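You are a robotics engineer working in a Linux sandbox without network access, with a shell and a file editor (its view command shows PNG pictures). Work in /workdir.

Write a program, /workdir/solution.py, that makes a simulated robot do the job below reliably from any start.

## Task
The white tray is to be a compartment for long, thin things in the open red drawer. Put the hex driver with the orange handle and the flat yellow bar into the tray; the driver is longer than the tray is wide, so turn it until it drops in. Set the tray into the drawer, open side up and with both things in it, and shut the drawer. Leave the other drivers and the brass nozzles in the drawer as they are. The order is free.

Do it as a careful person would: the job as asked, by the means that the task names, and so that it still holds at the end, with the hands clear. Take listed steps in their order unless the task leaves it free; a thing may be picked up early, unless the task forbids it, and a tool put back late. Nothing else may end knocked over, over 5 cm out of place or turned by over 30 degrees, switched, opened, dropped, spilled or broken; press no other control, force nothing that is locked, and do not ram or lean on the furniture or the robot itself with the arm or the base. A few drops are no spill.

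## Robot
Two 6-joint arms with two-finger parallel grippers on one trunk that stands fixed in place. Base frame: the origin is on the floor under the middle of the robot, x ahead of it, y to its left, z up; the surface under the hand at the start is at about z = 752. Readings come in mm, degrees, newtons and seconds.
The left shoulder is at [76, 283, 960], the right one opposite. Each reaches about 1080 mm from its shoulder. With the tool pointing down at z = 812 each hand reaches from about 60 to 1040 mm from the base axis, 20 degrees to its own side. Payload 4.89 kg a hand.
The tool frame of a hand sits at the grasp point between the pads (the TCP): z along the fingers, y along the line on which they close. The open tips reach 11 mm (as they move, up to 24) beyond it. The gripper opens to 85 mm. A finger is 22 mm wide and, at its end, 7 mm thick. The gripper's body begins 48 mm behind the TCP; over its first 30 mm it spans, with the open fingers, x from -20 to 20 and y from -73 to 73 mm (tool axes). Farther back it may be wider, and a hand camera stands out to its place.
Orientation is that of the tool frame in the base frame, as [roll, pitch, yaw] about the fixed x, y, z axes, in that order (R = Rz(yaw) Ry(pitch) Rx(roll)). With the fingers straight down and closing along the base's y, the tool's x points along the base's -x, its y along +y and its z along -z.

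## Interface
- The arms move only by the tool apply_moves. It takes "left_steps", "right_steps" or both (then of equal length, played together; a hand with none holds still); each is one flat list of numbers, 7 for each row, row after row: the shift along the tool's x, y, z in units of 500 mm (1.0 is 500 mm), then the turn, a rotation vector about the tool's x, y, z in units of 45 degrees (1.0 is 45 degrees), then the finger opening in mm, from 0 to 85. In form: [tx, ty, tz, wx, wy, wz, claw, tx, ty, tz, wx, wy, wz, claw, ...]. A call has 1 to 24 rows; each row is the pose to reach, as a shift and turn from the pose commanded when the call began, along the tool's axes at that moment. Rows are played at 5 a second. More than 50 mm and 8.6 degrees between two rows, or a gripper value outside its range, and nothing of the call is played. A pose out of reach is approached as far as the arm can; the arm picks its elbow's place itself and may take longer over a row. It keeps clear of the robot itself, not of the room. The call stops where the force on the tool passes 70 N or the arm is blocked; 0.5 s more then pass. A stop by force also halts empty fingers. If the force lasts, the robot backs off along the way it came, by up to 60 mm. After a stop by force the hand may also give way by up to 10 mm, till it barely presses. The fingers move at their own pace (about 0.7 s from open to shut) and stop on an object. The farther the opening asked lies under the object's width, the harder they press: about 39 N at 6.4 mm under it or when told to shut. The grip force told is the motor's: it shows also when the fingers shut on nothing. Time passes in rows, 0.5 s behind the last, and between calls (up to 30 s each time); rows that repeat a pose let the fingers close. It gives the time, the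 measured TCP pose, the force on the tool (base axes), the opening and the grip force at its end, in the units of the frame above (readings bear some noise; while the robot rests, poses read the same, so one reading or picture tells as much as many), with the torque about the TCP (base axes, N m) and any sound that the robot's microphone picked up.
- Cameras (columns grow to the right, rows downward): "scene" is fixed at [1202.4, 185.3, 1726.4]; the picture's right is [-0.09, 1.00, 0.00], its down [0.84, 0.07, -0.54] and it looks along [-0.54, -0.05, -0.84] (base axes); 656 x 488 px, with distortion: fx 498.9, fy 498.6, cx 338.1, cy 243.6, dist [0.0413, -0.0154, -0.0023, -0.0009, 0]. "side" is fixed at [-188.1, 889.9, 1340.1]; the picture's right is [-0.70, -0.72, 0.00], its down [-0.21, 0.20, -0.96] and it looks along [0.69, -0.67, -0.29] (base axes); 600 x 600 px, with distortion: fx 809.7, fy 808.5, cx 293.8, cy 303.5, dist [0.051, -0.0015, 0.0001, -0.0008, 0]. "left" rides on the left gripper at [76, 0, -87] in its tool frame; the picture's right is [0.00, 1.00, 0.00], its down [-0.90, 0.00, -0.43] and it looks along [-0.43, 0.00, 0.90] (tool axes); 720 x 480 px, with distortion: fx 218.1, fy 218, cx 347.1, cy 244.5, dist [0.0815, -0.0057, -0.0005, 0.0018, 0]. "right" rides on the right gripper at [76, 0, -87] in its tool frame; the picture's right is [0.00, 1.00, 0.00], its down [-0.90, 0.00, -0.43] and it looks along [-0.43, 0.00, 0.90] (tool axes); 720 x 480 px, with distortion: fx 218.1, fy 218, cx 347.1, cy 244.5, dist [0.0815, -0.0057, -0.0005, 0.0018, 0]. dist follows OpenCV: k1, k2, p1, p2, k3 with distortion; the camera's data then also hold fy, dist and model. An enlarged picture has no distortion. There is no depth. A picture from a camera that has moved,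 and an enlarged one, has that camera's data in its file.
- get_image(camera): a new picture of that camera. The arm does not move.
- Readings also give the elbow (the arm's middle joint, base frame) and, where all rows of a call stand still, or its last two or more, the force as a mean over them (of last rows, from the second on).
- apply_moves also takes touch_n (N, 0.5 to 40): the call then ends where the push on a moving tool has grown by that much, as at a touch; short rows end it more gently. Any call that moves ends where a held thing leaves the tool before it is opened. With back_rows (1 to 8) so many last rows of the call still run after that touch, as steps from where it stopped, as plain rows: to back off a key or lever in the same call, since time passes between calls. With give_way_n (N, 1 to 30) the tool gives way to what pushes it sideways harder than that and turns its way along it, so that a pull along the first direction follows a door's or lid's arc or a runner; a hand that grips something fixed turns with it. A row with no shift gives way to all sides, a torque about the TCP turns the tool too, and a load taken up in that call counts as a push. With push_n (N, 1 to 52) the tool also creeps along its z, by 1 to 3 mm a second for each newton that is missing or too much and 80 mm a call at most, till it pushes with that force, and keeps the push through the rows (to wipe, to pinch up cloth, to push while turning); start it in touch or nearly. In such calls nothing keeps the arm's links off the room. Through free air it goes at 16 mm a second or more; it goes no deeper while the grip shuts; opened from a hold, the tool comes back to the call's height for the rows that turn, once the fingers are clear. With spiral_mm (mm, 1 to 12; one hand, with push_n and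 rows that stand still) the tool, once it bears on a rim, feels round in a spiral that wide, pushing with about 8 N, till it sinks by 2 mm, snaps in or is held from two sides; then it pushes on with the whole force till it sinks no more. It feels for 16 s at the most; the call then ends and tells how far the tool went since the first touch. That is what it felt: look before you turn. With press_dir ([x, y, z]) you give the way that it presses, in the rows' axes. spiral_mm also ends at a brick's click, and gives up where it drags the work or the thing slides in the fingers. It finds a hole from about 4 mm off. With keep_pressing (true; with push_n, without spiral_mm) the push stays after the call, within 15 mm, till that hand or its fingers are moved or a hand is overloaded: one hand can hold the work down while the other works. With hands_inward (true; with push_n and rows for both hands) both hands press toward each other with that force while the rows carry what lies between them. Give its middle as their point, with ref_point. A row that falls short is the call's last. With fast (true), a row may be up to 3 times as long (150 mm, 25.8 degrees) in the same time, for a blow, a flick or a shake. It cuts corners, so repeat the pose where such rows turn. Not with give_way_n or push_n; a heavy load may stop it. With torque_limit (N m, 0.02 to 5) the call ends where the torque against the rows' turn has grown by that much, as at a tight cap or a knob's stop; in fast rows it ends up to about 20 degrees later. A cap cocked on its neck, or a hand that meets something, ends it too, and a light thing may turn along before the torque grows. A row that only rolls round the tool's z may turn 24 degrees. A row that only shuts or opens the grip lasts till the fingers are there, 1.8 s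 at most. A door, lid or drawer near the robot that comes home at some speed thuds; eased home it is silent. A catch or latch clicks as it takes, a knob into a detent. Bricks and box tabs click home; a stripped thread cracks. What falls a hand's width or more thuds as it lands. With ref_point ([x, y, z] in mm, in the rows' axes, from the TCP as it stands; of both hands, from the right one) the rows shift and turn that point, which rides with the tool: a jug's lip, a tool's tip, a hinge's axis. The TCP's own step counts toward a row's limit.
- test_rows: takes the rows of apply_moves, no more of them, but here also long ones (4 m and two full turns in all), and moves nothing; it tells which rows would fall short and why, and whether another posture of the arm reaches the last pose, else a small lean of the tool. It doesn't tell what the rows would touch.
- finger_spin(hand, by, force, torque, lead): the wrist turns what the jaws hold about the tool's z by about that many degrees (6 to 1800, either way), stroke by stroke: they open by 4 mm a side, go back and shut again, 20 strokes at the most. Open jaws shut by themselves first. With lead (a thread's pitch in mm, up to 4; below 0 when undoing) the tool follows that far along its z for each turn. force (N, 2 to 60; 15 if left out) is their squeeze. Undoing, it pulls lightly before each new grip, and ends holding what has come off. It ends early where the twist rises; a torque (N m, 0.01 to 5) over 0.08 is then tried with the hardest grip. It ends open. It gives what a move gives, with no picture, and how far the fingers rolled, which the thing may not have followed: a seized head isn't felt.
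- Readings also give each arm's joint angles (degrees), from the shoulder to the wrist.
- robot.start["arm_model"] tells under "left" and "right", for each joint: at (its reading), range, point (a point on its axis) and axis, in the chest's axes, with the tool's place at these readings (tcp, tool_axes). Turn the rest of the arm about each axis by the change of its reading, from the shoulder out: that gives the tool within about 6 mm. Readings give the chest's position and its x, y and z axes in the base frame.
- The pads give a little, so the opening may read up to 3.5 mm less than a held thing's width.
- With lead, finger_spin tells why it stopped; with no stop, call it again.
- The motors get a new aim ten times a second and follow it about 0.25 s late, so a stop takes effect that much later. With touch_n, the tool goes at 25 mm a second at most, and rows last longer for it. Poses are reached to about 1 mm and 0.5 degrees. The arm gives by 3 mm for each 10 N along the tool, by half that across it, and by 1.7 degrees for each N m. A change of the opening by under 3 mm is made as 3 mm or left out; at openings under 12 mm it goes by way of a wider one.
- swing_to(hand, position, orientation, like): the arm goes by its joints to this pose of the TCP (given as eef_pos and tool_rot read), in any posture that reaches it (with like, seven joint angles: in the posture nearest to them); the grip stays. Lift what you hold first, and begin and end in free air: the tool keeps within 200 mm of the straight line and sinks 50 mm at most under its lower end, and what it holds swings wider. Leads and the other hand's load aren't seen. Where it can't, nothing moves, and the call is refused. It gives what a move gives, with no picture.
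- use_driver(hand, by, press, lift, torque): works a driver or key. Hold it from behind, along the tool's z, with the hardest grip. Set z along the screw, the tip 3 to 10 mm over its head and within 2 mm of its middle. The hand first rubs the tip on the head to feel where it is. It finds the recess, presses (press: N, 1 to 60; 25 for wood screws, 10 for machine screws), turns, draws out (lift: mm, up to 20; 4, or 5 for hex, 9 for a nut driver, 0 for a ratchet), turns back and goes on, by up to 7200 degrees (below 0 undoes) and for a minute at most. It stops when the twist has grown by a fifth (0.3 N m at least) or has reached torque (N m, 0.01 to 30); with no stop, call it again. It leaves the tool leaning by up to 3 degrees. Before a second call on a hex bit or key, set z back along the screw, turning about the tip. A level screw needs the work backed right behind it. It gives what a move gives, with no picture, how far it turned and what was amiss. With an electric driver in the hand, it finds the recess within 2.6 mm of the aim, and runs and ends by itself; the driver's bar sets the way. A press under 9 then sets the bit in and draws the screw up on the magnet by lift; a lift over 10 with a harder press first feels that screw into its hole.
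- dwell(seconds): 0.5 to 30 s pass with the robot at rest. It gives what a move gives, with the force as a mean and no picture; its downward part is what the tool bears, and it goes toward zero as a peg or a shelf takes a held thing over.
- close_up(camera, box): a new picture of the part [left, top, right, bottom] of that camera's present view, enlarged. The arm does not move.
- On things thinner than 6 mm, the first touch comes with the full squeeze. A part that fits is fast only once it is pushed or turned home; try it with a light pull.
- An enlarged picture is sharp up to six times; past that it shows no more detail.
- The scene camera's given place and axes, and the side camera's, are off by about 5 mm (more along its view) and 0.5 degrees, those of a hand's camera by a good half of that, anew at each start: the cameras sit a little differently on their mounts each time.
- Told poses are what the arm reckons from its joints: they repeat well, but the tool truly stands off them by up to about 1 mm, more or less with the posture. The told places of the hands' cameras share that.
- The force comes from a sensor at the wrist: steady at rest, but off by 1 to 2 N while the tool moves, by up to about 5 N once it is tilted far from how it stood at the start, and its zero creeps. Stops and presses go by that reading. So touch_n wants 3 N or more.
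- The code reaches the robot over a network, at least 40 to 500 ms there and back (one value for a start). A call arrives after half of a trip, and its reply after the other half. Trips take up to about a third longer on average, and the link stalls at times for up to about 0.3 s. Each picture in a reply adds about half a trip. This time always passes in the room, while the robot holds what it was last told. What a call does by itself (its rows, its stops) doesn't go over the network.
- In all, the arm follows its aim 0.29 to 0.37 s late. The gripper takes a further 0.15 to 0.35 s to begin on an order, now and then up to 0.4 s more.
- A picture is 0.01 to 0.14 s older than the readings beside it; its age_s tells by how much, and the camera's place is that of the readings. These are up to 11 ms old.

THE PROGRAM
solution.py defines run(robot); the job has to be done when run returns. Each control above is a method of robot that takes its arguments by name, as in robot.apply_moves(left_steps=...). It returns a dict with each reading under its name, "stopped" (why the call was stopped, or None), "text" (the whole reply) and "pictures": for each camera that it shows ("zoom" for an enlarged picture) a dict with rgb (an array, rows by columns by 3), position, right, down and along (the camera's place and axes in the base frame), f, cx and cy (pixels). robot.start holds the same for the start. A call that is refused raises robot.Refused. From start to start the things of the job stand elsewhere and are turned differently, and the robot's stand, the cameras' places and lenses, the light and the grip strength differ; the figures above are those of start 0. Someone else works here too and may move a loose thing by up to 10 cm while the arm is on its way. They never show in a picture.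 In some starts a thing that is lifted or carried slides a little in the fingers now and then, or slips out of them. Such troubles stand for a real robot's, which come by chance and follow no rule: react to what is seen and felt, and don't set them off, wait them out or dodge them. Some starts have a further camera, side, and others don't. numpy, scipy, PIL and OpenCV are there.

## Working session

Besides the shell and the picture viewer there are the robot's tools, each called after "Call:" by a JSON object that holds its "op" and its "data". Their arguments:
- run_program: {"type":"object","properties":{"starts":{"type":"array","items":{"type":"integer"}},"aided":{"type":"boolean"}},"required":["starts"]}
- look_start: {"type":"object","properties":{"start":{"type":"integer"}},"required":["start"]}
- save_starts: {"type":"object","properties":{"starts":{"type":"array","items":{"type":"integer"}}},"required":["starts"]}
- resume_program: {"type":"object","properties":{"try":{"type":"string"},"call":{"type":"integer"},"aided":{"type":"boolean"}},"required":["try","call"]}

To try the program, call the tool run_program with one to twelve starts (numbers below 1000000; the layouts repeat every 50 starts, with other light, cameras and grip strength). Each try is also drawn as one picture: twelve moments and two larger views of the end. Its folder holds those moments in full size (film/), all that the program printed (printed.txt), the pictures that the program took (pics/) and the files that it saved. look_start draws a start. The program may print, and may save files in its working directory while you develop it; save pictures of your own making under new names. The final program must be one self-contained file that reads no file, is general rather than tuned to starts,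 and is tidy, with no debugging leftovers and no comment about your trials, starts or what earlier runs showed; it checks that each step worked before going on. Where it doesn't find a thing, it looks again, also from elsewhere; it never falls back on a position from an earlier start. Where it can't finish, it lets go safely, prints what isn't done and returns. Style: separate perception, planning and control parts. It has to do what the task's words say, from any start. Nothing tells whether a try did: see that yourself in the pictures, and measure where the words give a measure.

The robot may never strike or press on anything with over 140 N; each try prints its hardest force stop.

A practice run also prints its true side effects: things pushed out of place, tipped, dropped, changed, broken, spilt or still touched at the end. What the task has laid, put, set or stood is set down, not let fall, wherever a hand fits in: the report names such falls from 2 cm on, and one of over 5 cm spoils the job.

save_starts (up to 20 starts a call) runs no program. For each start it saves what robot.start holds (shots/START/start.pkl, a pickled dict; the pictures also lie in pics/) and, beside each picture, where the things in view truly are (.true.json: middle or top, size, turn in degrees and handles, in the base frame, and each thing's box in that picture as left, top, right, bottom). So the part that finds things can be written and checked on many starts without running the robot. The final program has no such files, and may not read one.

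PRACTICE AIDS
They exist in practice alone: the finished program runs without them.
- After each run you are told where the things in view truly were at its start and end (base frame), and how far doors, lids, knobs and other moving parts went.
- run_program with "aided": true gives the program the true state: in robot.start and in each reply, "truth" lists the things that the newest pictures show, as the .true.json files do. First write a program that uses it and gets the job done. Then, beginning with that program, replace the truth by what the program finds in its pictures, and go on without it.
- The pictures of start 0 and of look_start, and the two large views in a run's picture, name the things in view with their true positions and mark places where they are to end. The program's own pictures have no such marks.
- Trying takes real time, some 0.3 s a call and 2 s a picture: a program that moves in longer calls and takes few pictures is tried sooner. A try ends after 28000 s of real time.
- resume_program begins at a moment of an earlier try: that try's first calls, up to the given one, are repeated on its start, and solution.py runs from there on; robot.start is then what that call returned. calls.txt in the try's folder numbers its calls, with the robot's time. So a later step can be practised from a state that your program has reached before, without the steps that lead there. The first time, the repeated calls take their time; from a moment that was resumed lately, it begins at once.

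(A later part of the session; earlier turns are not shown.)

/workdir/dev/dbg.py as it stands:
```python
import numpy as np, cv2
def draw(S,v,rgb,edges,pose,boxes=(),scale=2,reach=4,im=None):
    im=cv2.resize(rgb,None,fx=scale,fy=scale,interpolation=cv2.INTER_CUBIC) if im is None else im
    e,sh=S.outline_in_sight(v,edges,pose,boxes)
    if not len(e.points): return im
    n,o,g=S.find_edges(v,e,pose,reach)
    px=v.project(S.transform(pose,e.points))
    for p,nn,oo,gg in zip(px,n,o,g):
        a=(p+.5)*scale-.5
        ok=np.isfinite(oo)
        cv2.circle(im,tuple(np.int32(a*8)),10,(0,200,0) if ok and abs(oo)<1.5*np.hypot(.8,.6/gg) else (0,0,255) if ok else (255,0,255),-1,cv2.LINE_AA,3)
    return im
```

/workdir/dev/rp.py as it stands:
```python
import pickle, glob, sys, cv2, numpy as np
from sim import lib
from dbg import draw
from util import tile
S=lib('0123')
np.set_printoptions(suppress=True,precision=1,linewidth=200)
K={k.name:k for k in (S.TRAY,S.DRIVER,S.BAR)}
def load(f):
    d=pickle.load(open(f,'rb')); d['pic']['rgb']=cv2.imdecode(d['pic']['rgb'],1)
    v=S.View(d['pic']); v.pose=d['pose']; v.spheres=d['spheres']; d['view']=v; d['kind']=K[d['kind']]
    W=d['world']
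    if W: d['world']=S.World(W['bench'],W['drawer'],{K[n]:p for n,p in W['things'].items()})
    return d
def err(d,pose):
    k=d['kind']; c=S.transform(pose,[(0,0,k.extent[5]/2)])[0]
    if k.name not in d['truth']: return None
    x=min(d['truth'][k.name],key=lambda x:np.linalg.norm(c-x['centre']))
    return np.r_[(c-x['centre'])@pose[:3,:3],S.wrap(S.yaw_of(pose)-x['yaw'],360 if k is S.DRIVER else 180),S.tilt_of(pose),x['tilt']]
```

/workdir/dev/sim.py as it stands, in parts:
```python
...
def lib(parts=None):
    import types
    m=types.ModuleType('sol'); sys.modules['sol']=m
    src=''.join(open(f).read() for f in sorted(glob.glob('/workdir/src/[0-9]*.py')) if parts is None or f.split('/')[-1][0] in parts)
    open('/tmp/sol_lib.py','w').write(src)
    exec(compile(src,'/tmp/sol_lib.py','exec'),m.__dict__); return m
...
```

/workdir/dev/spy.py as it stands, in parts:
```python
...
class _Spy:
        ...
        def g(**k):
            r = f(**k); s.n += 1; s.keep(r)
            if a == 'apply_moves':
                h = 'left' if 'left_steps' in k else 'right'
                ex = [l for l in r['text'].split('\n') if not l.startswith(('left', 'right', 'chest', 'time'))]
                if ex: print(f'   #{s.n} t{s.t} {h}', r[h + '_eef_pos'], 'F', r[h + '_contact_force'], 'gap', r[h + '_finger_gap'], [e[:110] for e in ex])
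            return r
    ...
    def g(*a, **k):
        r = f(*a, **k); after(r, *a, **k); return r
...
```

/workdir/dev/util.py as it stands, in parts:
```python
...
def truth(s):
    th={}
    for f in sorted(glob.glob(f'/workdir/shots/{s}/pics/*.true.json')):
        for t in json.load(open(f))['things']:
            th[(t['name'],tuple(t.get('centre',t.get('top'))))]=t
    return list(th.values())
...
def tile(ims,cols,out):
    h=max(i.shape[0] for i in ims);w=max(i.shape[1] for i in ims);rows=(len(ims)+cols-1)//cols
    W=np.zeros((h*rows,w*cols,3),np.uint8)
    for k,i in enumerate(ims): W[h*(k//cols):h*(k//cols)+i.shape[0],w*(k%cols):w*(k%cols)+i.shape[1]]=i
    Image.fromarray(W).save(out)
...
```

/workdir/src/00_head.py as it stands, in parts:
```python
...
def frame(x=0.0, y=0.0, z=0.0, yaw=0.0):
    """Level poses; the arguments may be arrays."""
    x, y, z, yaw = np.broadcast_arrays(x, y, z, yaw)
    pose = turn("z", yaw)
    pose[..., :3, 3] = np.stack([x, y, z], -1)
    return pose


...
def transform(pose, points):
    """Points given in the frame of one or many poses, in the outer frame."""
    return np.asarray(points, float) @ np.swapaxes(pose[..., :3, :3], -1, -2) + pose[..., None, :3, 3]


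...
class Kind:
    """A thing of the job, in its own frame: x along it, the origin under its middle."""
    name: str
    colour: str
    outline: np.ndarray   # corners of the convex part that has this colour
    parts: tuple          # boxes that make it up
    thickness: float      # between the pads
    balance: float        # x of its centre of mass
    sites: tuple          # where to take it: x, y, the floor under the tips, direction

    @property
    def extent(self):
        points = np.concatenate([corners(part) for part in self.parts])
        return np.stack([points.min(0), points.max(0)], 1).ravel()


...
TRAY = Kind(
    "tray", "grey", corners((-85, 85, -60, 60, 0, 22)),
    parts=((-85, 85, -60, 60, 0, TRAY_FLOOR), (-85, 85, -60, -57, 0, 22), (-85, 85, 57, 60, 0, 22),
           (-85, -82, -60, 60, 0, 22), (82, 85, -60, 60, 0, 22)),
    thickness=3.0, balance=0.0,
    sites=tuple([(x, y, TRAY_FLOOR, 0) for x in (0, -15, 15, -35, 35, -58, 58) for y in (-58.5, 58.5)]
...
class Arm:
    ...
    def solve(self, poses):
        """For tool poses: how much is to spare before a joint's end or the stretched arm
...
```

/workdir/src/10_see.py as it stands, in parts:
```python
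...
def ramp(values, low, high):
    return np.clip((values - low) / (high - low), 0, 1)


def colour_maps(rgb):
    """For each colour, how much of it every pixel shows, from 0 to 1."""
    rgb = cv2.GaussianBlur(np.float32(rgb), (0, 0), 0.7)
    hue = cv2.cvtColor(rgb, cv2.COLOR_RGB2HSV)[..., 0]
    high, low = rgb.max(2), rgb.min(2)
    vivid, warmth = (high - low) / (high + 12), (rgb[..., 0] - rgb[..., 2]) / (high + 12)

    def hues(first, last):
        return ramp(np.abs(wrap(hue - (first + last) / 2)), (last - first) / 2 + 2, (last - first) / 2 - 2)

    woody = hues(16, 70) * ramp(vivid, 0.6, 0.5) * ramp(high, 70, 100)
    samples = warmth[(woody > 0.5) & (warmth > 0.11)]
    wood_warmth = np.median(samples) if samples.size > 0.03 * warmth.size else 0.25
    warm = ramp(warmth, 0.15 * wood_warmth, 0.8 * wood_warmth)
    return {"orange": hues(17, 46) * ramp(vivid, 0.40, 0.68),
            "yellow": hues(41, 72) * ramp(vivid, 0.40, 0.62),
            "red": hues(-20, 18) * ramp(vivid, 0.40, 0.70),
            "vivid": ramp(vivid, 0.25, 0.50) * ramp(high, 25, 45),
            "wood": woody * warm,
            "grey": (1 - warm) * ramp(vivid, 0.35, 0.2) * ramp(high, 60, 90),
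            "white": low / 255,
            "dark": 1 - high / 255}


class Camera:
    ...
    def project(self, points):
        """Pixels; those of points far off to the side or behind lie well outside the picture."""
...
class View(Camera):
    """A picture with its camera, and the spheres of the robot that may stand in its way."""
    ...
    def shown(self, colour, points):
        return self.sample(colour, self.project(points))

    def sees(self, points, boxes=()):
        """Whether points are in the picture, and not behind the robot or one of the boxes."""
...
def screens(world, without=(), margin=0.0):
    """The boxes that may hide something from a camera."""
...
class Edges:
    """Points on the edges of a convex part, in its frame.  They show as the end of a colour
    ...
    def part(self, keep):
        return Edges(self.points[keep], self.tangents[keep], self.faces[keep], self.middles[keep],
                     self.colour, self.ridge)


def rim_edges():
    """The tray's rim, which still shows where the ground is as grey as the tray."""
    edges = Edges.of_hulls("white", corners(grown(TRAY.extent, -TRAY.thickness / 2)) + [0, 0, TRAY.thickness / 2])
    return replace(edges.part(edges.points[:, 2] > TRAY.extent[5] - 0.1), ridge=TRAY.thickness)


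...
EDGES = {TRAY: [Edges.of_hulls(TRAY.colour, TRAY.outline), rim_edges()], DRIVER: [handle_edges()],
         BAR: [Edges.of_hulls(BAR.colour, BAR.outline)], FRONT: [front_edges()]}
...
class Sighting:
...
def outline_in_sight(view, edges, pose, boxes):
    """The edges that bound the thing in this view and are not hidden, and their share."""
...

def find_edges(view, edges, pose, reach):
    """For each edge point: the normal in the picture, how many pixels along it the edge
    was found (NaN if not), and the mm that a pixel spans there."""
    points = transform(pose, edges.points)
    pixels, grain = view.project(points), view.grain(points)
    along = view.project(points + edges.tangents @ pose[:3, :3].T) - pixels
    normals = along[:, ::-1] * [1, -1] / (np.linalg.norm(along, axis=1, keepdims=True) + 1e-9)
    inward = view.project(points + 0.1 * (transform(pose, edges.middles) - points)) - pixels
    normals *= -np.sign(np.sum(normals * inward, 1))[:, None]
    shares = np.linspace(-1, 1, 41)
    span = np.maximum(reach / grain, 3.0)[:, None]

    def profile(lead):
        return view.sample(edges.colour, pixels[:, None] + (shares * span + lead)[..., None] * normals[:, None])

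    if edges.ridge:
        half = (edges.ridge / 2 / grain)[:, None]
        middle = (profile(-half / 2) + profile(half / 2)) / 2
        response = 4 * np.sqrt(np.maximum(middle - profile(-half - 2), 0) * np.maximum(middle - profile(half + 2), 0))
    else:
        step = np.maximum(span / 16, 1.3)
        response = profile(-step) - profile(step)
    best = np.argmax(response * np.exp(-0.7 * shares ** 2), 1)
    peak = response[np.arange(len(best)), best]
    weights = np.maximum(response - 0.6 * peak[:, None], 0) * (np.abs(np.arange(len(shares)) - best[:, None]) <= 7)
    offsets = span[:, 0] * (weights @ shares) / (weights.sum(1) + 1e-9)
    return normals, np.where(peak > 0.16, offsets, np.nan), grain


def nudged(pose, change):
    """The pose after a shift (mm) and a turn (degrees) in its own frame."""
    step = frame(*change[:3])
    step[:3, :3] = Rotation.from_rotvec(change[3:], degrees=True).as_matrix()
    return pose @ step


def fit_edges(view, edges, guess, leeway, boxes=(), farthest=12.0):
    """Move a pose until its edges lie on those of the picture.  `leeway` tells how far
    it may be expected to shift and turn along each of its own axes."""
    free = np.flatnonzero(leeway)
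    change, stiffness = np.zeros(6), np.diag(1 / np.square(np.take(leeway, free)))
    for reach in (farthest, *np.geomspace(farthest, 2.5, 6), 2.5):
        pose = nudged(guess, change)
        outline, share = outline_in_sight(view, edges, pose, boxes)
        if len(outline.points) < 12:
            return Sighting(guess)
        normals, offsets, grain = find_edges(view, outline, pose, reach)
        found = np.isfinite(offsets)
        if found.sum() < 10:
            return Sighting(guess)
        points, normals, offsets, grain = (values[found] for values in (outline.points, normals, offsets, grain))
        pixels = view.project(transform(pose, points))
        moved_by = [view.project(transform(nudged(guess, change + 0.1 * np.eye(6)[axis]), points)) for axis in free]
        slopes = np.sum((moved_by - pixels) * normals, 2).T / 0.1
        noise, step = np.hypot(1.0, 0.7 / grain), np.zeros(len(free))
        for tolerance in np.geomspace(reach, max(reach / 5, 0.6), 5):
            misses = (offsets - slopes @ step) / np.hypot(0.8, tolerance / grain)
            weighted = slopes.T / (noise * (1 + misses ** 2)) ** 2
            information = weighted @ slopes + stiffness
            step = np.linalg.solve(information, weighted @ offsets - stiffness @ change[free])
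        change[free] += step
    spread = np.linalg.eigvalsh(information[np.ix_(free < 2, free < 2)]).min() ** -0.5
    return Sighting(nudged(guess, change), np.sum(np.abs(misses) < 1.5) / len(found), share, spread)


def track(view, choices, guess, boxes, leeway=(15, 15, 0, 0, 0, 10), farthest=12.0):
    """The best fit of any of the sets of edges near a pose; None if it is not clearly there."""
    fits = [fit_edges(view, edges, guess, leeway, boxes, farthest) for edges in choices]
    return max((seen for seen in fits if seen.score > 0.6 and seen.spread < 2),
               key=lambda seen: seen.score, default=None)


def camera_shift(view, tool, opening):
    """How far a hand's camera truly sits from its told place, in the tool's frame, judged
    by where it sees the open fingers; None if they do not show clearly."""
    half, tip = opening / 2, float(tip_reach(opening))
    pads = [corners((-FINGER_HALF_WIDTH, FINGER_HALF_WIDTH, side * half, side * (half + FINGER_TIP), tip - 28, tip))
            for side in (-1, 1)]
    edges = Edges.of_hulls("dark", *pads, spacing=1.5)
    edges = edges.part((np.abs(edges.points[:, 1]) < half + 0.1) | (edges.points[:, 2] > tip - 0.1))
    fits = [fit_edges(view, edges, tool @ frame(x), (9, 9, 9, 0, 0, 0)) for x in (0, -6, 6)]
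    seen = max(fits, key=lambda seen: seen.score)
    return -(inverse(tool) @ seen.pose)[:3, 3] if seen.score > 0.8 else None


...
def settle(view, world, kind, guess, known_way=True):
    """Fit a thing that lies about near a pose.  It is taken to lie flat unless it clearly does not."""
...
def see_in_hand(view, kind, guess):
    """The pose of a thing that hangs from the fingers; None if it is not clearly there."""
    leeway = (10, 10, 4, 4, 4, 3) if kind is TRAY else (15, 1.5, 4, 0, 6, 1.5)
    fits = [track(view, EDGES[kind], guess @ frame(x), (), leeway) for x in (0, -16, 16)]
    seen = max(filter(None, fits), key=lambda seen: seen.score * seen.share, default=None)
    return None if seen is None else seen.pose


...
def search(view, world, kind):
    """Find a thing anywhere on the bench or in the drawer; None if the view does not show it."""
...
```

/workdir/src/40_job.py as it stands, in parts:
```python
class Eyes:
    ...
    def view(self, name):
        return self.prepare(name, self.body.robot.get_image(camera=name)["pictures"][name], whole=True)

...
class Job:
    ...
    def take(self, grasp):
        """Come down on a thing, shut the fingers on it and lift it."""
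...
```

View /workdir/v/a.png

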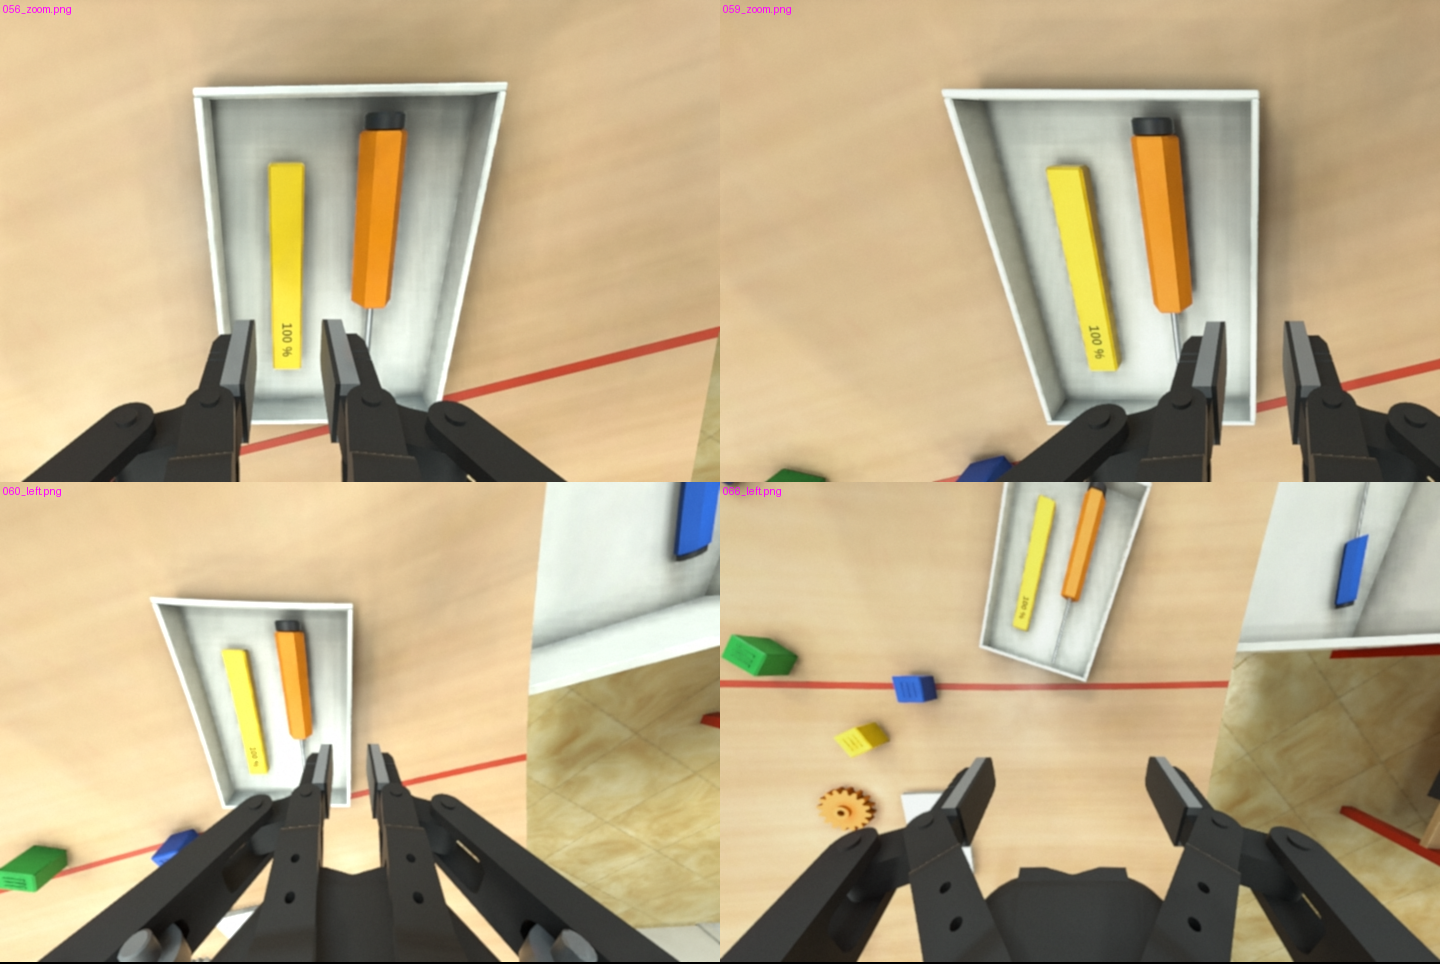

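```bash
cd /workdir/dev; cat > t11.py <<'E'
from rp import *
for f in ['d045_026_settle_bar','d046_027_search_bar','d052_032_search_bar']:
    d=load(f'../runs/008_start0/{f}.pkl'); v=d['view']; w=d['world']; k=d['kind']
    t=d['truth'][k.name][0]; g=d['guess'] if d['guess'] is not None else S.frame(*t['centre'][:2],903,t['yaw'])
    boxes=S.screens(w,without=(k,))
    print(f,[x.name for x in w.things])
    for lw in ((15,15,8,0,8,10),(15,15,0,0,0,10)):
        s=S.fit_edges(v,S.EDGES[k][0],g,lw,boxes); print(err(d,s.pose),s.score,s.share,s.spread)
    e,sh=S.outline_in_sight(v,S.EDGES[k][0],g,boxes); print(len(e.points),sh)
    pts=S.transform(g,[(x,0,10) for x in (-40,0,20)]); print(v.shown('yellow',pts), [d['pic']['rgb'][int(p[1]),int(p[0])] for p in v.project(pts)])
E
python3 t11.py
```

```text
d045_026_settle_bar ['tray', 'driver', 'bar']
[ 2.5 -0.1 -3.1 -0.7  2.3  0. ] 0.9777777777777777 0.4891304347826087 0.5317905897796005
[ 2.3 -0.3  0.  -1.9  0.   0. ] 0.42391304347826086 1.0 0.27617981242681494
92 1.0
[1. 1. 1.] [array([246, 234,  83], dtype=uint8), array([245, 234,  85], dtype=uint8), array([244, 232,  83], dtype=uint8)]
d046_027_search_bar ['tray', 'driver', 'bar']
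[ 4.3 -2.4 -8.8 -3.6  8.1  0. ] 0.9166666666666666 0.5217391304347826 0.4982051766999822
[ 2.5 -0.3  0.  -2.5  0.   0. ] 0.41304347826086957 1.0 0.3315673945673889
92 1.0
[0.6 0.5 0.5] [array([253, 254, 111], dtype=uint8), array([255, 255, 118], dtype=uint8), array([255, 255, 117], dtype=uint8)]
d052_032_search_bar ['tray', 'driver']
[-7.  -2.7 -9.7  3.8 10.4  0. ] 1.0 0.5543478260869565 0.459894101841327
[-1.6 -1.5  0.   2.7  0.   0. ] 0.5217391304347826 1.0 0.4376637698596115
92 1.0
[0.8 0.8 0.8] [array([239, 237,  98], dtype=uint8), array([238, 236,  96], dtype=uint8), array([241, 237,  98], dtype=uint8)]
```

```bash
cd /workdir/dev; cat > t11.py <<'E'
from rp import *
ims=[]
for f in ['d045_026_settle_bar','d046_027_search_bar','d052_032_search_bar']:
    d=load(f'../runs/008_start0/{f}.pkl'); v=d['view']; w=d['world']; k=d['kind']
    t=d['truth'][k.name][0]; g=S.frame(*t['centre'][:2],903,t['yaw'])
    boxes=S.screens(w,without=(k,))
    s=S.fit_edges(v,S.EDGES[k][0],g,(15,15,0,0,0,10),boxes)
    c=v.project(g[:3,3]); sc=2 if 'settle' in f else 4
    for rgb in (d['pic']['rgb'],np.uint8(np.dstack([v.maps['yellow']*255]*3))):
        im=draw(S,v,rgb,S.EDGES[k][0],s.pose,boxes,scale=sc)
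        x,y=np.int32(c*sc); x=max(x,230);y=max(y,300); ims.append(im[y-300:y+300,x-230:x+230])
tile(ims[::2]+ims[1::2],3,'../v/a.png')
E
python3 t11.py
```

```text
(no output)
```

View /workdir/v/a.png

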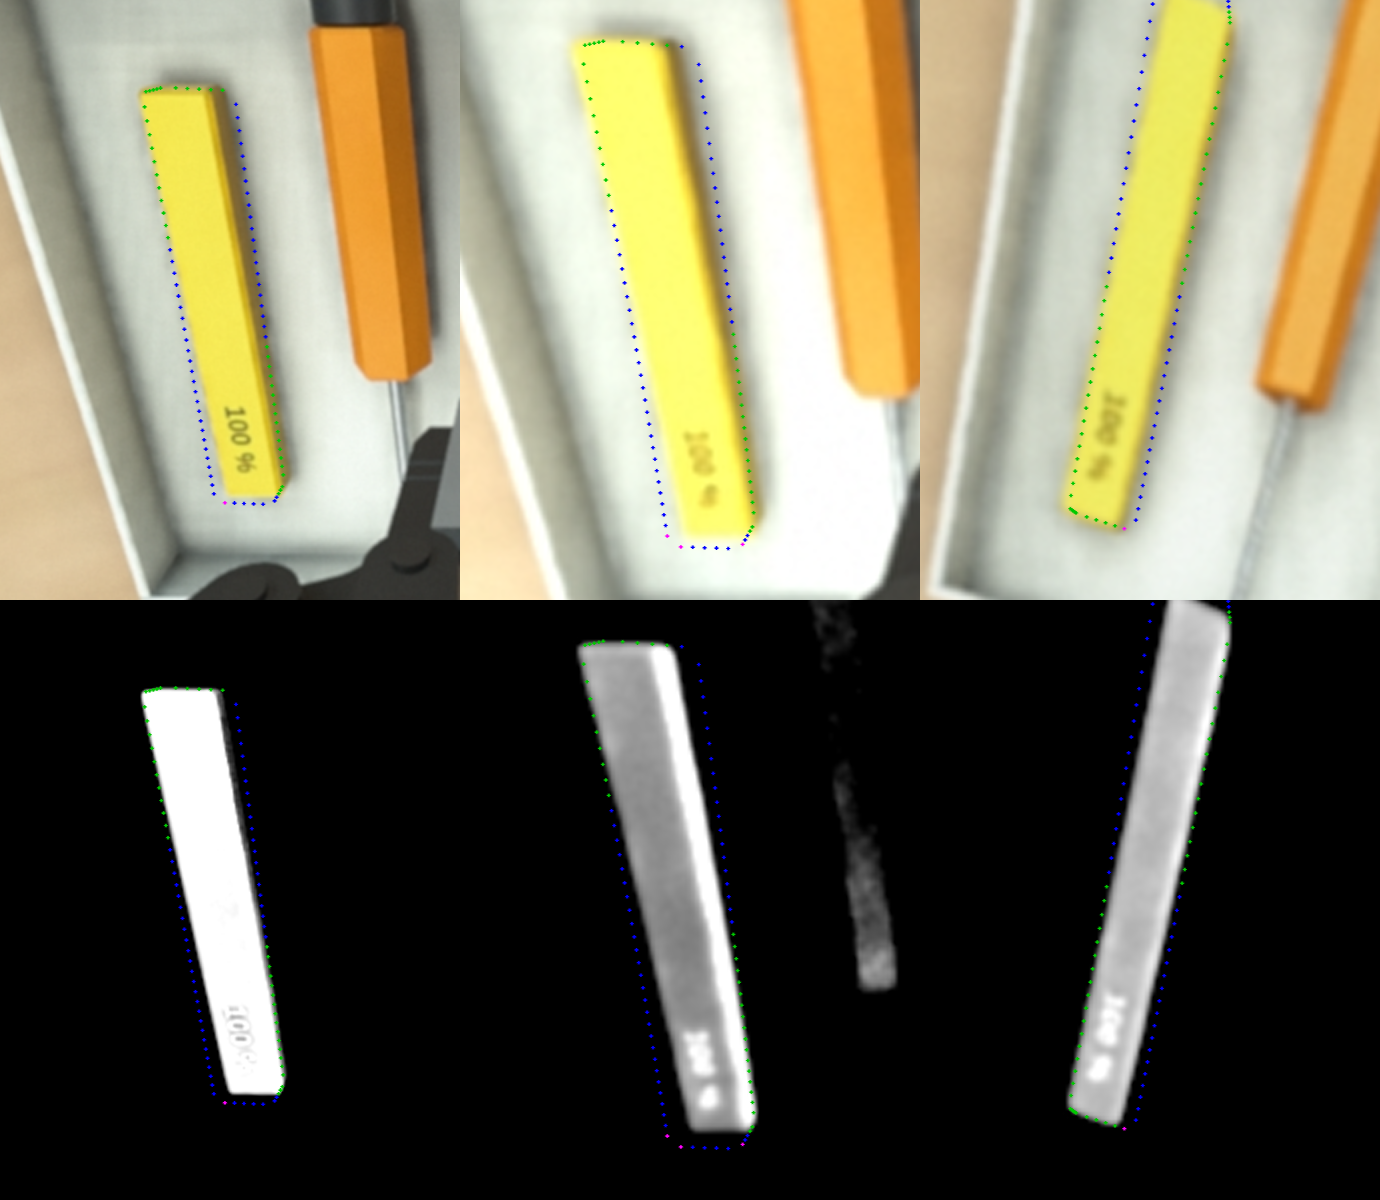

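```bash
cd /workdir/dev; cat > t12.py <<'E'
from rp import *
from util import load as lp
import json
rows=[]
def feats(p):
    p=np.float32(p); R,G,B=p.T; h=p.max(-1)+12
    return np.stack([(np.minimum(R,G)-B-np.abs(R-G))/h,(h-12-p.min(-1))/h,cv2.cvtColor(p[None],cv2.COLOR_RGB2HSV)[0,:,0],h-12],1)
out={'bar':[],'driver':[],'wood':[]}
for f in sorted(glob.glob('../runs/008*/d*_search_*.pkl')+glob.glob('../runs/008*/d*_settle_*.pkl')+glob.glob('../runs/008*/d*_hand_*.pkl')):
    d=load(f); v=d['view']
    if np.linalg.norm(v.position-[800,0,900])>700: continue
    for n,k,xs in (('bar',S.BAR,(-25,0,20)),('driver',S.DRIVER,(-50,-30,-10))):
        for t in d['truth'].get(n,[]):
            if t['centre'][2]<850: continue
            g=S.frame(*t['centre'],t['yaw']); pts=S.transform(g,[(x,0,5) for x in xs])
            if v.sees(pts).all() and np.linalg.norm(pts[0]-v.position)<400:
                px=v.project(pts).round().astype(int); out[n].append(np.r_[np.median(feats(d['pic']['rgb'][px[:,1],px[:,0]]),0),int(f.split('start')[1][0])])
    m=v.maps['wood']>0.9
    if m.mean()>.1: 
        F=feats(d['pic']['rgb'][m][::50]); out['wood'].append(np.r_[np.quantile(F,0.9,axis=0),int(f.split('start')[1][0])])
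np.set_printoptions(precision=2)
for n,a in out.items():
    a=np.array(a)
    for s in range(3): print(n,s,len(a[a[:,4]==s]),'\n',np.quantile(a[a[:,4]==s][:,:4],[0.03,.5,.97],axis=0))
# shots
out={'bar':[],'driver':[],'wood':[]}
for s in range(30):
    st=pickle.load(open(f'../shots/{s}/start.pkl','rb'))
    for cam in ('left','right'):
        p=st['pictures'][cam]; v=S.View(p)
        from util import truth
        for t in truth(s):
            n={'test bar':'bar','hex driver':'driver'}.get(t['name'])
            if not n or t['centre'][2]<850: continue
            g=S.frame(*t['centre'],t['yaw']); pts=S.transform(g,[(x,0,5) for x in ((-25,0,20) if n=='bar' else (-50,-30,-10))])
            if v.sees(pts).all():
                px=v.project(pts).round().astype(int); near=[p['rgb'][y-3:y+4,x-3:x+4].reshape(-1,3) for x,y in px]
                near=[q for q in near if len(q)]
                if near:
                    F=feats(np.concatenate(near)); out[n].append(F[np.argsort(F[:,0 if n=='bar' else 1])[-8]])
        m=v.maps['wood']>0.9
        if m.mean()>.05: out['wood'].append(np.median(feats(p['rgb'][m][::50]),0))
for n,a in out.items(): print(n,len(a),'\n',np.quantile(np.array(a),[0,0.1,.5,.9,1],axis=0))
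E
python3 t12.py
```

```text
bar 0 16 
 [[  0.48   0.52  51.14 177.  ]
 [  0.53   0.66  55.19 246.  ]
 [  0.65   0.77  60.   255.  ]]
bar 1 48 
 [[  0.33   0.37  49.31 167.  ]
 [  0.53   0.71  52.56 248.  ]
 [  0.62   0.83  60.43 255.  ]]
bar 2 30 
 [[  0.57   0.67  53.46 124.  ]
 [  0.59   0.73  54.82 205.  ]
 [  0.67   0.82  55.71 222.  ]]
driver 0 20 
 [[  0.08   0.59  32.95 195.  ]
 [  0.11   0.72  34.41 252.  ]
 [  0.23   0.83  41.31 255.  ]]
driver 1 61 
 [[  0.02   0.57  30.75 189.  ]
 [  0.1    0.72  33.95 254.  ]
 [  0.21   0.81  39.88 255.  ]]
driver 2 48 
 [[  0.04   0.7   31.52 152.79]
 [  0.13   0.75  35.38 209.5 ]
 [  0.15   0.82  36.14 248.  ]]
wood 0 42 
 [[  0.07   0.32  37.52 212.92]
 [  0.09   0.33  40.4  236.5 ]
 [  0.2    0.39  51.24 255.  ]]
wood 1 124 
 [[  0.02   0.31  31.48 201.  ]
 [  0.06   0.34  36.72 245.  ]
 [  0.15   0.38  45.   255.  ]]
wood 2 120 
 [[  0.04   0.29  33.63 168.56]
 [  0.11   0.33  41.67 200.  ]
 [  0.2    0.38  49.57 255.  ]]
bar 59 
 [[  0.02   0.02  40.    13.  ]
 [  0.35   0.52  49.2  139.8 ]
 [  0.59   0.69  55.05 247.  ]
 [  0.65   0.83  60.   255.  ]
 [  0.72   0.91  60.   255.  ]]
driver 53 
 [[ -0.05   0.09  15.    21.  ]
 [  0.     0.28  30.16  70.4 ]
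 [  0.08   0.75  33.3  235.  ]
 [  0.15   0.85  36.77 253.  ]
 [  0.32   0.87  60.   255.  ]]
wood 60 
 [[  0.     0.24  30.   148.  ]
 [  0.04   0.26  34.02 179.7 ]
 [  0.1    0.29  39.91 203.  ]
 [  0.16   0.34  45.52 232.2 ]
 [  0.18   0.4   51.25 243.  ]]
```

```bash
cd /workdir; cat > dev/ed.py <<'E'
H,P,L,C,J=['/workdir/src/'+f for f in ('00_head.py','10_see.py','20_plan.py','30_control.py','40_job.py')]
def sub(f,a,b):
    s=open(f).read(); assert s.count(a)==1,(f,s.count(a),a); open(f,'w').write(s.replace(a,b))
def between(f,a,b,new):
    s=open(f).read(); assert s.count(a)==1,(f,s.count(a),a); i=s.index(a); j=s.index(b,i+len(a)) if b else len(s); open(f,'w').write(s[:i]+new+s[j:])
E
cd dev; python3 - <<'E'
from ed import *
sub(P,'''    vivid, warmth = (high - low) / (high + 12), (rgb[..., 0] - rgb[..., 2]) / (high + 12)
''','''    red, green, blue = np.moveaxis(rgb / (high[..., None] + 12), -1, 0)
    vivid, warmth = (high - low) / (high + 12), red - blue
''')
sub(P,'''hues(41, 72) * ramp(vivid, 0.40, 0.62),''','''ramp(np.minimum(red, green) - blue - np.abs(red - green), 0.19, 0.40),''')
sub(P,'''    colour: str
    ridge: float = 0.0

    @classmethod
    def of_hulls(cls, colour, *outlines, spacing=3.0):''','''    colour: str
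    ridge: float = 0.0
    swell: float = 1.0    # how far off the true edges the colour may end, all round

    @classmethod
    def of_hulls(cls, colour, *outlines, spacing=3.0):''')
sub(P,'''        return Edges(self.points[keep], self.tangents[keep], self.faces[keep], self.middles[keep],
                     self.colour, self.ridge)''','''        return replace(self, points=self.points[keep], tangents=self.tangents[keep], faces=self.faces[keep],
                       middles=self.middles[keep])''')
sub(P,'ridge=TRAY.thickness)','ridge=TRAY.thickness, swell=0.01)')
between(P,'def fit_edges(','def track(','''def fit_edges(view, edges, guess, leeway, boxes=(), farthest=12.0):
    """Move a pose until its edges lie on those of the picture.  `leeway` tells how far
    it may be expected to shift and turn along each of its own axes."""
    free = np.flatnonzero(leeway)
    axes, values = np.eye(6)[free], np.zeros(len(free) + 1)   # the last is the swell
    stiffness = np.diag(np.append(np.take(leeway, free), edges.swell) ** -2.0)
    for reach in (farthest, *np.geomspace(farthest, 2.5, 6), 2.5):
        change = values[:-1] @ axes
        pose = nudged(guess, change)
        outline, share = outline_in_sight(view, edges, pose, boxes)
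        if len(outline.points) < 12:
            return Sighting(guess)
        normals, offsets, grain = find_edges(view, outline, pose, reach, values[-1])
        found = np.isfinite(offsets)
        if found.sum() < 10:
            return Sighting(guess)
        points, normals, offsets, grain = (column[found] for column in (outline.points, normals, offsets, grain))
        pixels = view.project(transform(pose, points))
        shifted = [view.project(transform(nudged(guess, change + 0.1 * axis), points)) for axis in axes]
        slopes = np.column_stack([*np.sum((shifted - pixels) * normals, 2) / 0.1, 1 / grain])
        noise, step = np.hypot(1.0, 0.7 / grain), np.zeros(len(values))
        for tolerance in np.geomspace(reach, max(reach / 5, 0.6), 5):
            misses = (offsets - slopes @ step) / np.hypot(0.8, tolerance / grain)
            weighted = slopes.T / (noise * (1 + misses ** 2)) ** 2
            information = weighted @ slopes + stiffness
            step = np.linalg.solve(information, weighted @ offsets - stiffness @ values)
        values += step
    level = np.flatnonzero(free < 2)
    spread = np.linalg.eigvalsh(information[np.ix_(level, level)]).min() ** -0.5
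    score = np.sum(np.abs(misses) < 1.5) / len(found) * (abs(values[-1]) < 1.5 + np.median(grain))
    return Sighting(nudged(guess, values[:-1] @ axes), score, share, spread)


''')
sub(P,'def find_edges(view, edges, pose, reach):','def find_edges(view, edges, pose, reach, swell=0.0):')
sub(P,'''    shares = np.linspace(-1, 1, 41)
''','''    pixels += normals * (swell / grain)[:, None]
    shares = np.linspace(-1, 1, 41)
''')
sub(P,'''    edges = edges.part((np.abs(edges.points[:, 1]) < half + 0.1) | (edges.points[:, 2] > tip - 0.1))
''','''    edges = replace(edges.part((np.abs(edges.points[:, 1]) < half + 0.1) | (edges.points[:, 2] > tip - 0.1)), swell=0.01)
''')
E
cat > t13.py <<'E'
from rp import *
import sys
# replay all dumps
import collections
stats=collections.defaultdict(list)
for f in sorted(sum((glob.glob(a) for a in sys.argv[1:]),[])):
    d=load(f); v=d['view']; k=d['kind']
    if d['what']=='settle': r=S.settle(v,d['world'],k,d['guess'])
    elif d['what']=='search': r=S.search(v,d['world'],k)
    else:
        r=S.see_in_hand(v,k,d['guess']); r=None if r is None else S.Sighting(r)
    e=None if r is None else err(d,r.pose)
    bad=e is not None and (np.abs(e[:3]).max()>3.5 or abs(e[3])>2.5 or abs(e[4]-e[5])>3)
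    if (r is None and (d['ok'] or d['what']!='search')) or bad: print(f.split('runs/')[1],'was',d['ok'],'now',e,r and (round(r.score,2),round(r.share,2)), 'dist',int(np.linalg.norm(v.position-d['truth'][k.name][0]['centre'])) if k.name in d['truth'] else None)
    stats[d['what'],k.name].append(np.full(6,np.nan) if e is None else e)
for key,a in sorted(stats.items()):
    a=np.array(a); print(key,len(a),'found',np.isfinite(a[:,0]).sum(),'mean',np.nanmean(a,0)[:4],'sd',np.nanstd(a,0)[:4])
E
time python3 t13.py '../runs/008*/d*.pkl'
```

```text
008_start0/d047_028_search_bar.pkl was False now [-2.2 -3.7  0.  -0.5  0.   0. ] (np.float64(1.0), np.float64(1.0)) dist 872
008_start0/d049_030_search_bar.pkl was False now [ 0.5 -2.7 -4.1  3.4  5.4  0. ] (np.float64(1.0), np.float64(1.0)) dist 203
008_start1/d008_005_search_bar.pkl was True now [-0.8 -5.2  0.   0.6  0.   0. ] (np.float64(1.0), np.float64(0.72)) dist 625
008_start1/d009_006_settle_bar.pkl was True now [ 1.1 -4.2  0.   0.3  0.   0. ] (np.float64(1.0), np.float64(0.85)) dist 625
008_start1/d078_041_search_bar.pkl was False now [-1.9  4.   0.  -0.   0.   0. ] (np.float64(0.95), np.float64(1.0)) dist 437
008_start1/d118_076_search_driver.pkl was True now [-2.4 -4.5  0.  -5.2  0.   0. ] (np.float64(0.86), np.float64(1.0)) dist 479
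008_start1/d122_080_search_driver.pkl was False now [-4.  -1.9  0.   0.5  0.   0. ] (np.float64(0.94), np.float64(1.0)) dist 512
008_start1/d145_093_search_driver.pkl was False now [-4.8 -1.5  0.   1.6  0.   0. ] (np.float64(0.94), np.float64(1.0)) dist 629
008_start1/d153_101_search_driver.pkl was False now [-4.9 -1.1  0.   2.9  0.   0. ] (np.float64(0.92), np.float64(1.0)) dist 630
008_start1/d161_108_settle_bar.pkl was False now None None dist 215
008_start2/d012_009_search_tray.pkl was True now [-3.2  3.9  0.   0.6  0.   0. ] (np.float64(1.0), np.float64(1.0)) dist 810
008_start2/d075_043_search_tray.pkl was True now [ 0.5  7.6  0.  -0.   0.   0. ] (np.float64(0.83), np.float64(1.0)) dist 516
008_start2/d076_044_settle_tray.pkl was True now [-0.6  4.4  0.   0.1  0.   0. ] (np.float64(1.0), np.float64(1.0)) dist 516
008_start2/d087_056_search_driver.pkl was True now [-2.7  4.8  0.   2.3  0.   0. ] (np.float64(0.85), np.float64(1.0)) dist 477
008_start2/d088_057_settle_driver.pkl was True now [-1.7  3.7  0.   2.   0.   0. ] (np.float64(0.94), np.float64(1.0)) dist 477
008_start2/d119_084_search_driver.pkl was False now [-3.  -3.8  0.  -0.3  0.   0. ] (np.float64(0.94), np.float64(1.0)) dist 576
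008_start2/d129_092_search_driver.pkl was False now [-2.8 -3.7  0.  -1.1  0.   0. ] (np.float64(0.94), np.float64(1.0)) dist 575
008_start2/d133_096_search_driver.pkl was True now [-3.4  3.6  0.   1.   0.   0. ] (np.float64(0.8), np.float64(1.0)) dist 480
008_start2/d137_100_search_driver.pkl was False now [-3.1 -4.5  0.  -1.2  0.   0. ] (np.float64(0.96), np.float64(1.0)) dist 577
('hand', 'bar') 6 found 6 mean [ 1.8  0.5 -0.7  0.2] sd [0.7 0.3 0.9 0.4]
('hand', 'driver') 7 found 7 mean [-0.4  0.  -0.8  0.3] sd [1.3 0.8 0.5 0.3]
('hand', 'tray') 6 found 6 mean [-0.7  0.4  0.2  0.1] sd [1.3 0.9 0.6 0.4]
('search', 'bar') 90 found 35 mean [-0.1 -0.4 -0.1  0.1] sd [1.1 1.8 0.7 0.7]
('search', 'driver') 48 found 33 mean [-2.3 -0.6  0.   0.1] sd [1.1 2.1 0.  1.3]
('search', 'tray') 50 found 22 mean [-0.6  0.9  0.   0.2] sd [0.8 1.9 0.  0.4]
('settle', 'bar') 14 found 13 mean [ 0.7 -0.7  0.   0.3] sd [1.1 1.2 0.  0.3]
('settle', 'driver') 35 found 35 mean [-1.   0.2  0.   0.3] sd [0.9 1.1 0.  0.7]
('settle', 'tray') 41 found 41 mean [-0.3  0.4  0.   0.3] sd [0.7 1.1 0.  0.4]
real	1m56.207s
user	1m55.535s
sys	0m0.273s
```

```bash
cd /workdir; cut -c1-170 runs/008_start1/printed.txt | head -90
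```

```text
   #0 shift [-3.3  0.3  4. ]
   #0 shift [ 1.9 -0.4 -0.4]
   #0 drawer (array([376.8,  16.1]), 0.21)
   #0 bench [676.8  17.2]
   #3 shift [-3.2  0.7  3.9]
   #3 drawer (array([375.4,  22.3]), 0.11)
   #3 bench [674.4  22.8]
   contents [(79, 117, -78, 77, 10), (270, 112, -76, 77, 10), (172, -31, 90, 5, 5), (172, -84, 90, 6, 6), (172, -122, 90, 6, 6), (169, -176, 45, 7, 7), (171, -212, 90, 8,
   #6 shift [ 1.5 -1.  -0.2]
   #6 search tray [760.5 221.9 911. ] yaw 166.7 tilt 0.0  ERR [-2.   1.6  0. ] yaw 0.7 truetilt 0 sc 1.00 sh 0.71
   #7 settle tray [760.3 222.4 911. ] yaw 166.9 tilt 0.0  ERR [-1.7  1.3  0. ] yaw 0.9 truetilt 0 sc 1.00 sh 0.72
   #7 search driver [834.7 415.4 910. ] yaw 177.7 tilt 0.0  ERR [-0.8  1.6  0. ] yaw -0.3 truetilt 0 sc 0.99 sh 1.00
   #8 settle driver [834.7 415.8 910. ] yaw 177.8 tilt 0.0  ERR [-0.7  1.2  0. ] yaw -0.2 truetilt 0 sc 0.98 sh 1.00
   #8 search bar [ 904.  -222.9  905. ] yaw 66.2 tilt 0.0  ERR [-1.5 -6.1  0. ] yaw 2.2 truetilt 0 sc 0.85 sh 0.72
   #9 settle bar [ 903.5 -220.7  905. ] yaw 65.6 tilt 0.0  ERR [ 0.3 -4.8  0. ] yaw 1.6 truetilt 0 sc 0.69 sh 0.84
   #12 shift [-3.1  0.4  3.8]
   #12 search tray none
   #12 search driver none
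   #12 search bar [ 900.5 -218.1  905. ] yaw 63.8 tilt 0.0  ERR [ 1.5 -0.9  0. ] yaw -0.2 truetilt 0 sc 1.00 sh 1.00
   #13 settle bar [ 900.9 -219.3  905. ] yaw 64.4 tilt 0.0  ERR [ 0.5 -1.8  0. ] yaw 0.4 truetilt 0 sc 0.93 sh 1.00
   clutter [(352, 550, 28, 28), (339, 452, 21, 18), (233, 497, 71, 40), (289, 344, 11, 11), (229, 288, 21, 17), (372, 258, 23, 17), (473, 101, 25, 17), (142, -556, 11, 5)
MOVE #13 t30.6 left tray -> bench tilt 0 skew 0 cant 0 at [  0. -58.] open 21 bal 1 cost 0
   #16 settle tray [760.7 223.  911. ] yaw 166.9 tilt 0.0  ERR [-1.9  0.6  0. ] yaw 0.9 truetilt 0 sc 1.00 sh 0.79
   #21 in hand tray [761.3 222.4 946.5] yaw 167.3 tilt 1.4  ERR [-2.6  1.1  0.5] yaw 0.3 truetilt 1 moved [-0.8  0.1 -0.3]
   #23 in hand tray [793.7  43.2 947.6] yaw 166.6 tilt 0.9  ERR [-2.1  1.4 -0.4] yaw 0.6 truetilt 1 moved [ 0.6  0.3 -0.5]
   #25 t61.8 left [807.7, 100.8, 929.3] F [-0.4, -0.3, -0.2] gap 2.8 ['stopped in row 3 (left hand): the force on the tool changed by as much as was asked; the commanded 
   #25 lower True [0.1 0.2 0.2]
   #28 settle tray [794.   43.8 911. ] yaw 166.7 tilt 0.0  ERR [-1.2  0.9  0. ] yaw 0.7 truetilt 0 sc 1.00 sh 0.79
MOVE #28 t66.1 left driver -> tray tilt 0 skew 0 cant 0 at [-12.   0.] open 37 bal 1 cost 14
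   #30 settle driver [836.  415.9 910. ] yaw 178.0 tilt 0.0  ERR [-2.  1.  0.] yaw 0.0 truetilt 0 sc 0.96 sh 1.00
   #35 in hand driver [836.1 415.2 946.8] yaw 178.3 tilt 1.6  ERR [-1.1  0.8  1.9] yaw 0.3 truetilt 0 moved [-0.6  0.7  1. ]
   #37 in hand driver [792.3  27.  948.2] yaw 166.8 tilt 0.6  ERR [-2.6  1.4 -0.8] yaw 0.8 truetilt 2 moved [-1.2 -0.1 -2.2]
   #37 settle tray [793.3  43.5 911. ] yaw 166.7 tilt 0.0  ERR [-0.6  1.4  0. ] yaw 0.7 truetilt 0 sc 1.00 sh 0.69
   #39 t91.1 left [799.0, 24.7, 929.6] F [0.0, -0.3, 1.0] gap 19.2 ['stopped in row 3 (left hand): the force on the tool changed by as much as was asked; the commanded po
   #39 lower True [ 0.  -0.4 -0.5]
   #42 settle tray [793.4  43.6 911. ] yaw 166.7 tilt 0.0  ERR [-0.7  1.3  0. ] yaw 0.7 truetilt 0 sc 1.00 sh 0.76
   #42 settle driver [789.2  26.6 913. ] yaw 166.5 tilt 0.0  ERR [-2.5  0.9  0. ] yaw 0.5 truetilt 0 sc 0.86 sh 1.00
MOVE #42 t95.0 right bar -> tray tilt 12 skew 0 cant 0 at [16.  0.] open 25 bal 1 cost 38
   #45 settle bar [ 899.4 -218.2  905. ] yaw 64.1 tilt 0.0  ERR [0.9 0.  0. ] yaw 0.1 truetilt 0 sc 0.99 sh 1.00
   #50 in hand bar [ 900.1 -217.4  940.2] yaw 64.0 tilt 0.0  ERR [ 1.4  0.6 -0.8] yaw -0.0 truetilt 0 moved [ 0.9  0.4 -1. ]
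   #52 in hand bar [800.2  67.2 942.7] yaw -13.3 tilt 0.1  ERR [ 3.3 -0.  -1.3] yaw -0.3 truetilt 0 moved [ 1.9 -0.6 -0.1]
   #52 settle tray [792.9  45.3 911. ] yaw 166.4 tilt 0.0  ERR [ 0.1 -0.3  0. ] yaw 0.4 truetilt 0 sc 1.00 sh 0.71
   #54 t123.7 right [806.5, 67.5, 930.4] F [0.4, -0.1, 2.7] gap 16.1 ['stopped in row 3 (right hand): the force on the tool changed by as much as was asked; the commanded
   #54 lower True [-0.1 -0.4 -1.2]
   #57 settle tray [793.  45. 911.] yaw 166.4 tilt 0.0  ERR [ 0. -0.  0.] yaw 0.4 truetilt 0 sc 1.00 sh 0.76
   #57 settle bar [798.   69.7 908. ] yaw -13.8 tilt 0.0  ERR [2.  0.2 0. ] yaw 0.2 truetilt 0 sc 0.92 sh 1.00
MOVE #57 t127.5 left tray -> drawer tilt 0 skew 0 cant 0 at [ 0. 58.] open 21 bal 1 cost 12
   #60 settle tray [792.9  43.6 911. ] yaw 166.7 tilt 0.0  ERR [-0.3  1.4  0. ] yaw 0.7 truetilt 0 sc 1.00 sh 0.79
   #60 settle driver [789.1  26.7 913. ] yaw 166.2 tilt 0.0  ERR [-2.4  0.8  0. ] yaw 0.2 truetilt 0 sc 0.94 sh 0.57
   #60 settle bar [800.4  74.2 896. ] yaw -17.0 tilt 7.8  ERR [  1.3   5.3 -12.3] yaw -3.0 truetilt 0 sc 0.96 sh 0.85
   #65 in hand tray [793.4  42.7 948.7] yaw 167.0 tilt 1.6  ERR [-0.7  1.2  1.7] yaw 0.0 truetilt 0 moved [-0.5  1.2  1.3]
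Setback: the tray cannot be brought to its place.
   #66 t152.7 left [780.0, -14.1, 928.9] F [-0.7, -0.3, 1.5] gap 2.8 ['stopped in row 3 (left hand): the force on the tool changed by as much as was asked; the commanded 
MOVE none
   #70 shift [ 0.9 -1.  -0.6]
   #70 search tray none
   #70 search driver none
   #70 search bar none
   #73 shift [-2.4  0.8  2.6]
   #73 search tray [794.3  44.9 911. ] yaw 166.7 tilt 0.0  ERR [-1.1 -1.2  0. ] yaw -0.3 truetilt 0 sc 1.00 sh 0.94
   #74 settle tray [794.4  44.5 911. ] yaw 166.8 tilt 0.0  ERR [-1.2 -0.8  0. ] yaw -0.2 truetilt 0 sc 1.00 sh 0.97
   #74 search driver [789.5  27.4 913. ] yaw 166.9 tilt 0.0  ERR [-2.4 -0.9  0. ] yaw -0.1 truetilt 0 sc 0.93 sh 1.00
   #75 settle driver [788.8  27.7 913. ] yaw 166.8 tilt 0.0  ERR [-1.6 -1.1  0. ] yaw -0.2 truetilt 0 sc 0.95 sh 1.00
   #75 search bar none
   clutter [(350, 546, 27, 27), (233, 476, 50, 40), (339, 447, 26, 23), (224, 288, 18, 17), (369, 258, 18, 17), (145, -501, 7, 7), (100, -541, 60, 20)]
Setback: no way was found to take the next thing.
MOVE none
   #78 shift [ 1.3 -0.8 -0.3]
   #78 search tray none
   #78 search driver none
   #78 search bar none
   #82 shift [-2.8  0.6  3.9]
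   #82 search tray [794.   42.9 911. ] yaw 166.6 tilt 0.0  ERR [-1.2  0.8  0. ] yaw -0.4 truetilt 0 sc 1.00 sh 1.00
   #83 settle tray [793.2  42.7 911. ] yaw 166.6 tilt 0.0  ERR [-0.5  1.2  0. ] yaw -0.4 truetilt 0 sc 1.00 sh 1.00
   #83 search driver [787.8  25.9 913. ] yaw 166.8 tilt 0.0  ERR [-1.   0.9  0. ] yaw -0.2 truetilt 0 sc 0.82 sh 1.00
   #84 settle driver [787.6  25.9 913. ] yaw 166.7 tilt 0.0  ERR [-0.8  0.9  0. ] yaw -0.3 truetilt 0 sc 0.93 sh 1.00
   #84 search bar none
   clutter [(350, 546, 27, 27), (233, 486, 59, 37), (341, 446, 26, 25), (225, 288, 17, 17), (363, 260, 16, 15), (472, 100, 25, 12), (63, -483, 7, 7), (104, -504, 104, 47)
Setback: no way was found to take the next thing.
MOVE none
   #88 shift [ 1.2 -1.3 -0.7]
   #88 search tray none
   #88 search driver none
   #88 search bar none
   #91 shift [-2.5  0.4  3.8]
   #91 search tray [792.4  42.3 911. ] yaw 166.8 tilt 0.0  ERR [0.2 1.8 0. ] yaw -0.2 truetilt 0 sc 1.00 sh 1.00
   #92 settle tray [792.7  41.7 911. ] yaw 166.7 tilt 0.0  ERR [-0.3  2.3  0. ] yaw -0.3 truetilt 0 sc 0.99 sh 1.00
   #92 search driver [789.9  27.  913. ] yaw 159.8 tilt 0.0  ERR [-2.7 -1.   0. ] yaw -7.2 truetilt 0 sc 0.71 sh 1.00
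   #93 settle driver [787.6  26.3 913. ] yaw 166.1 tilt 0.0  ERR [-0.8  0.6  0. ] yaw -0.9 truetilt 0 sc 0.96 sh 1.00
   #93 search bar none
```

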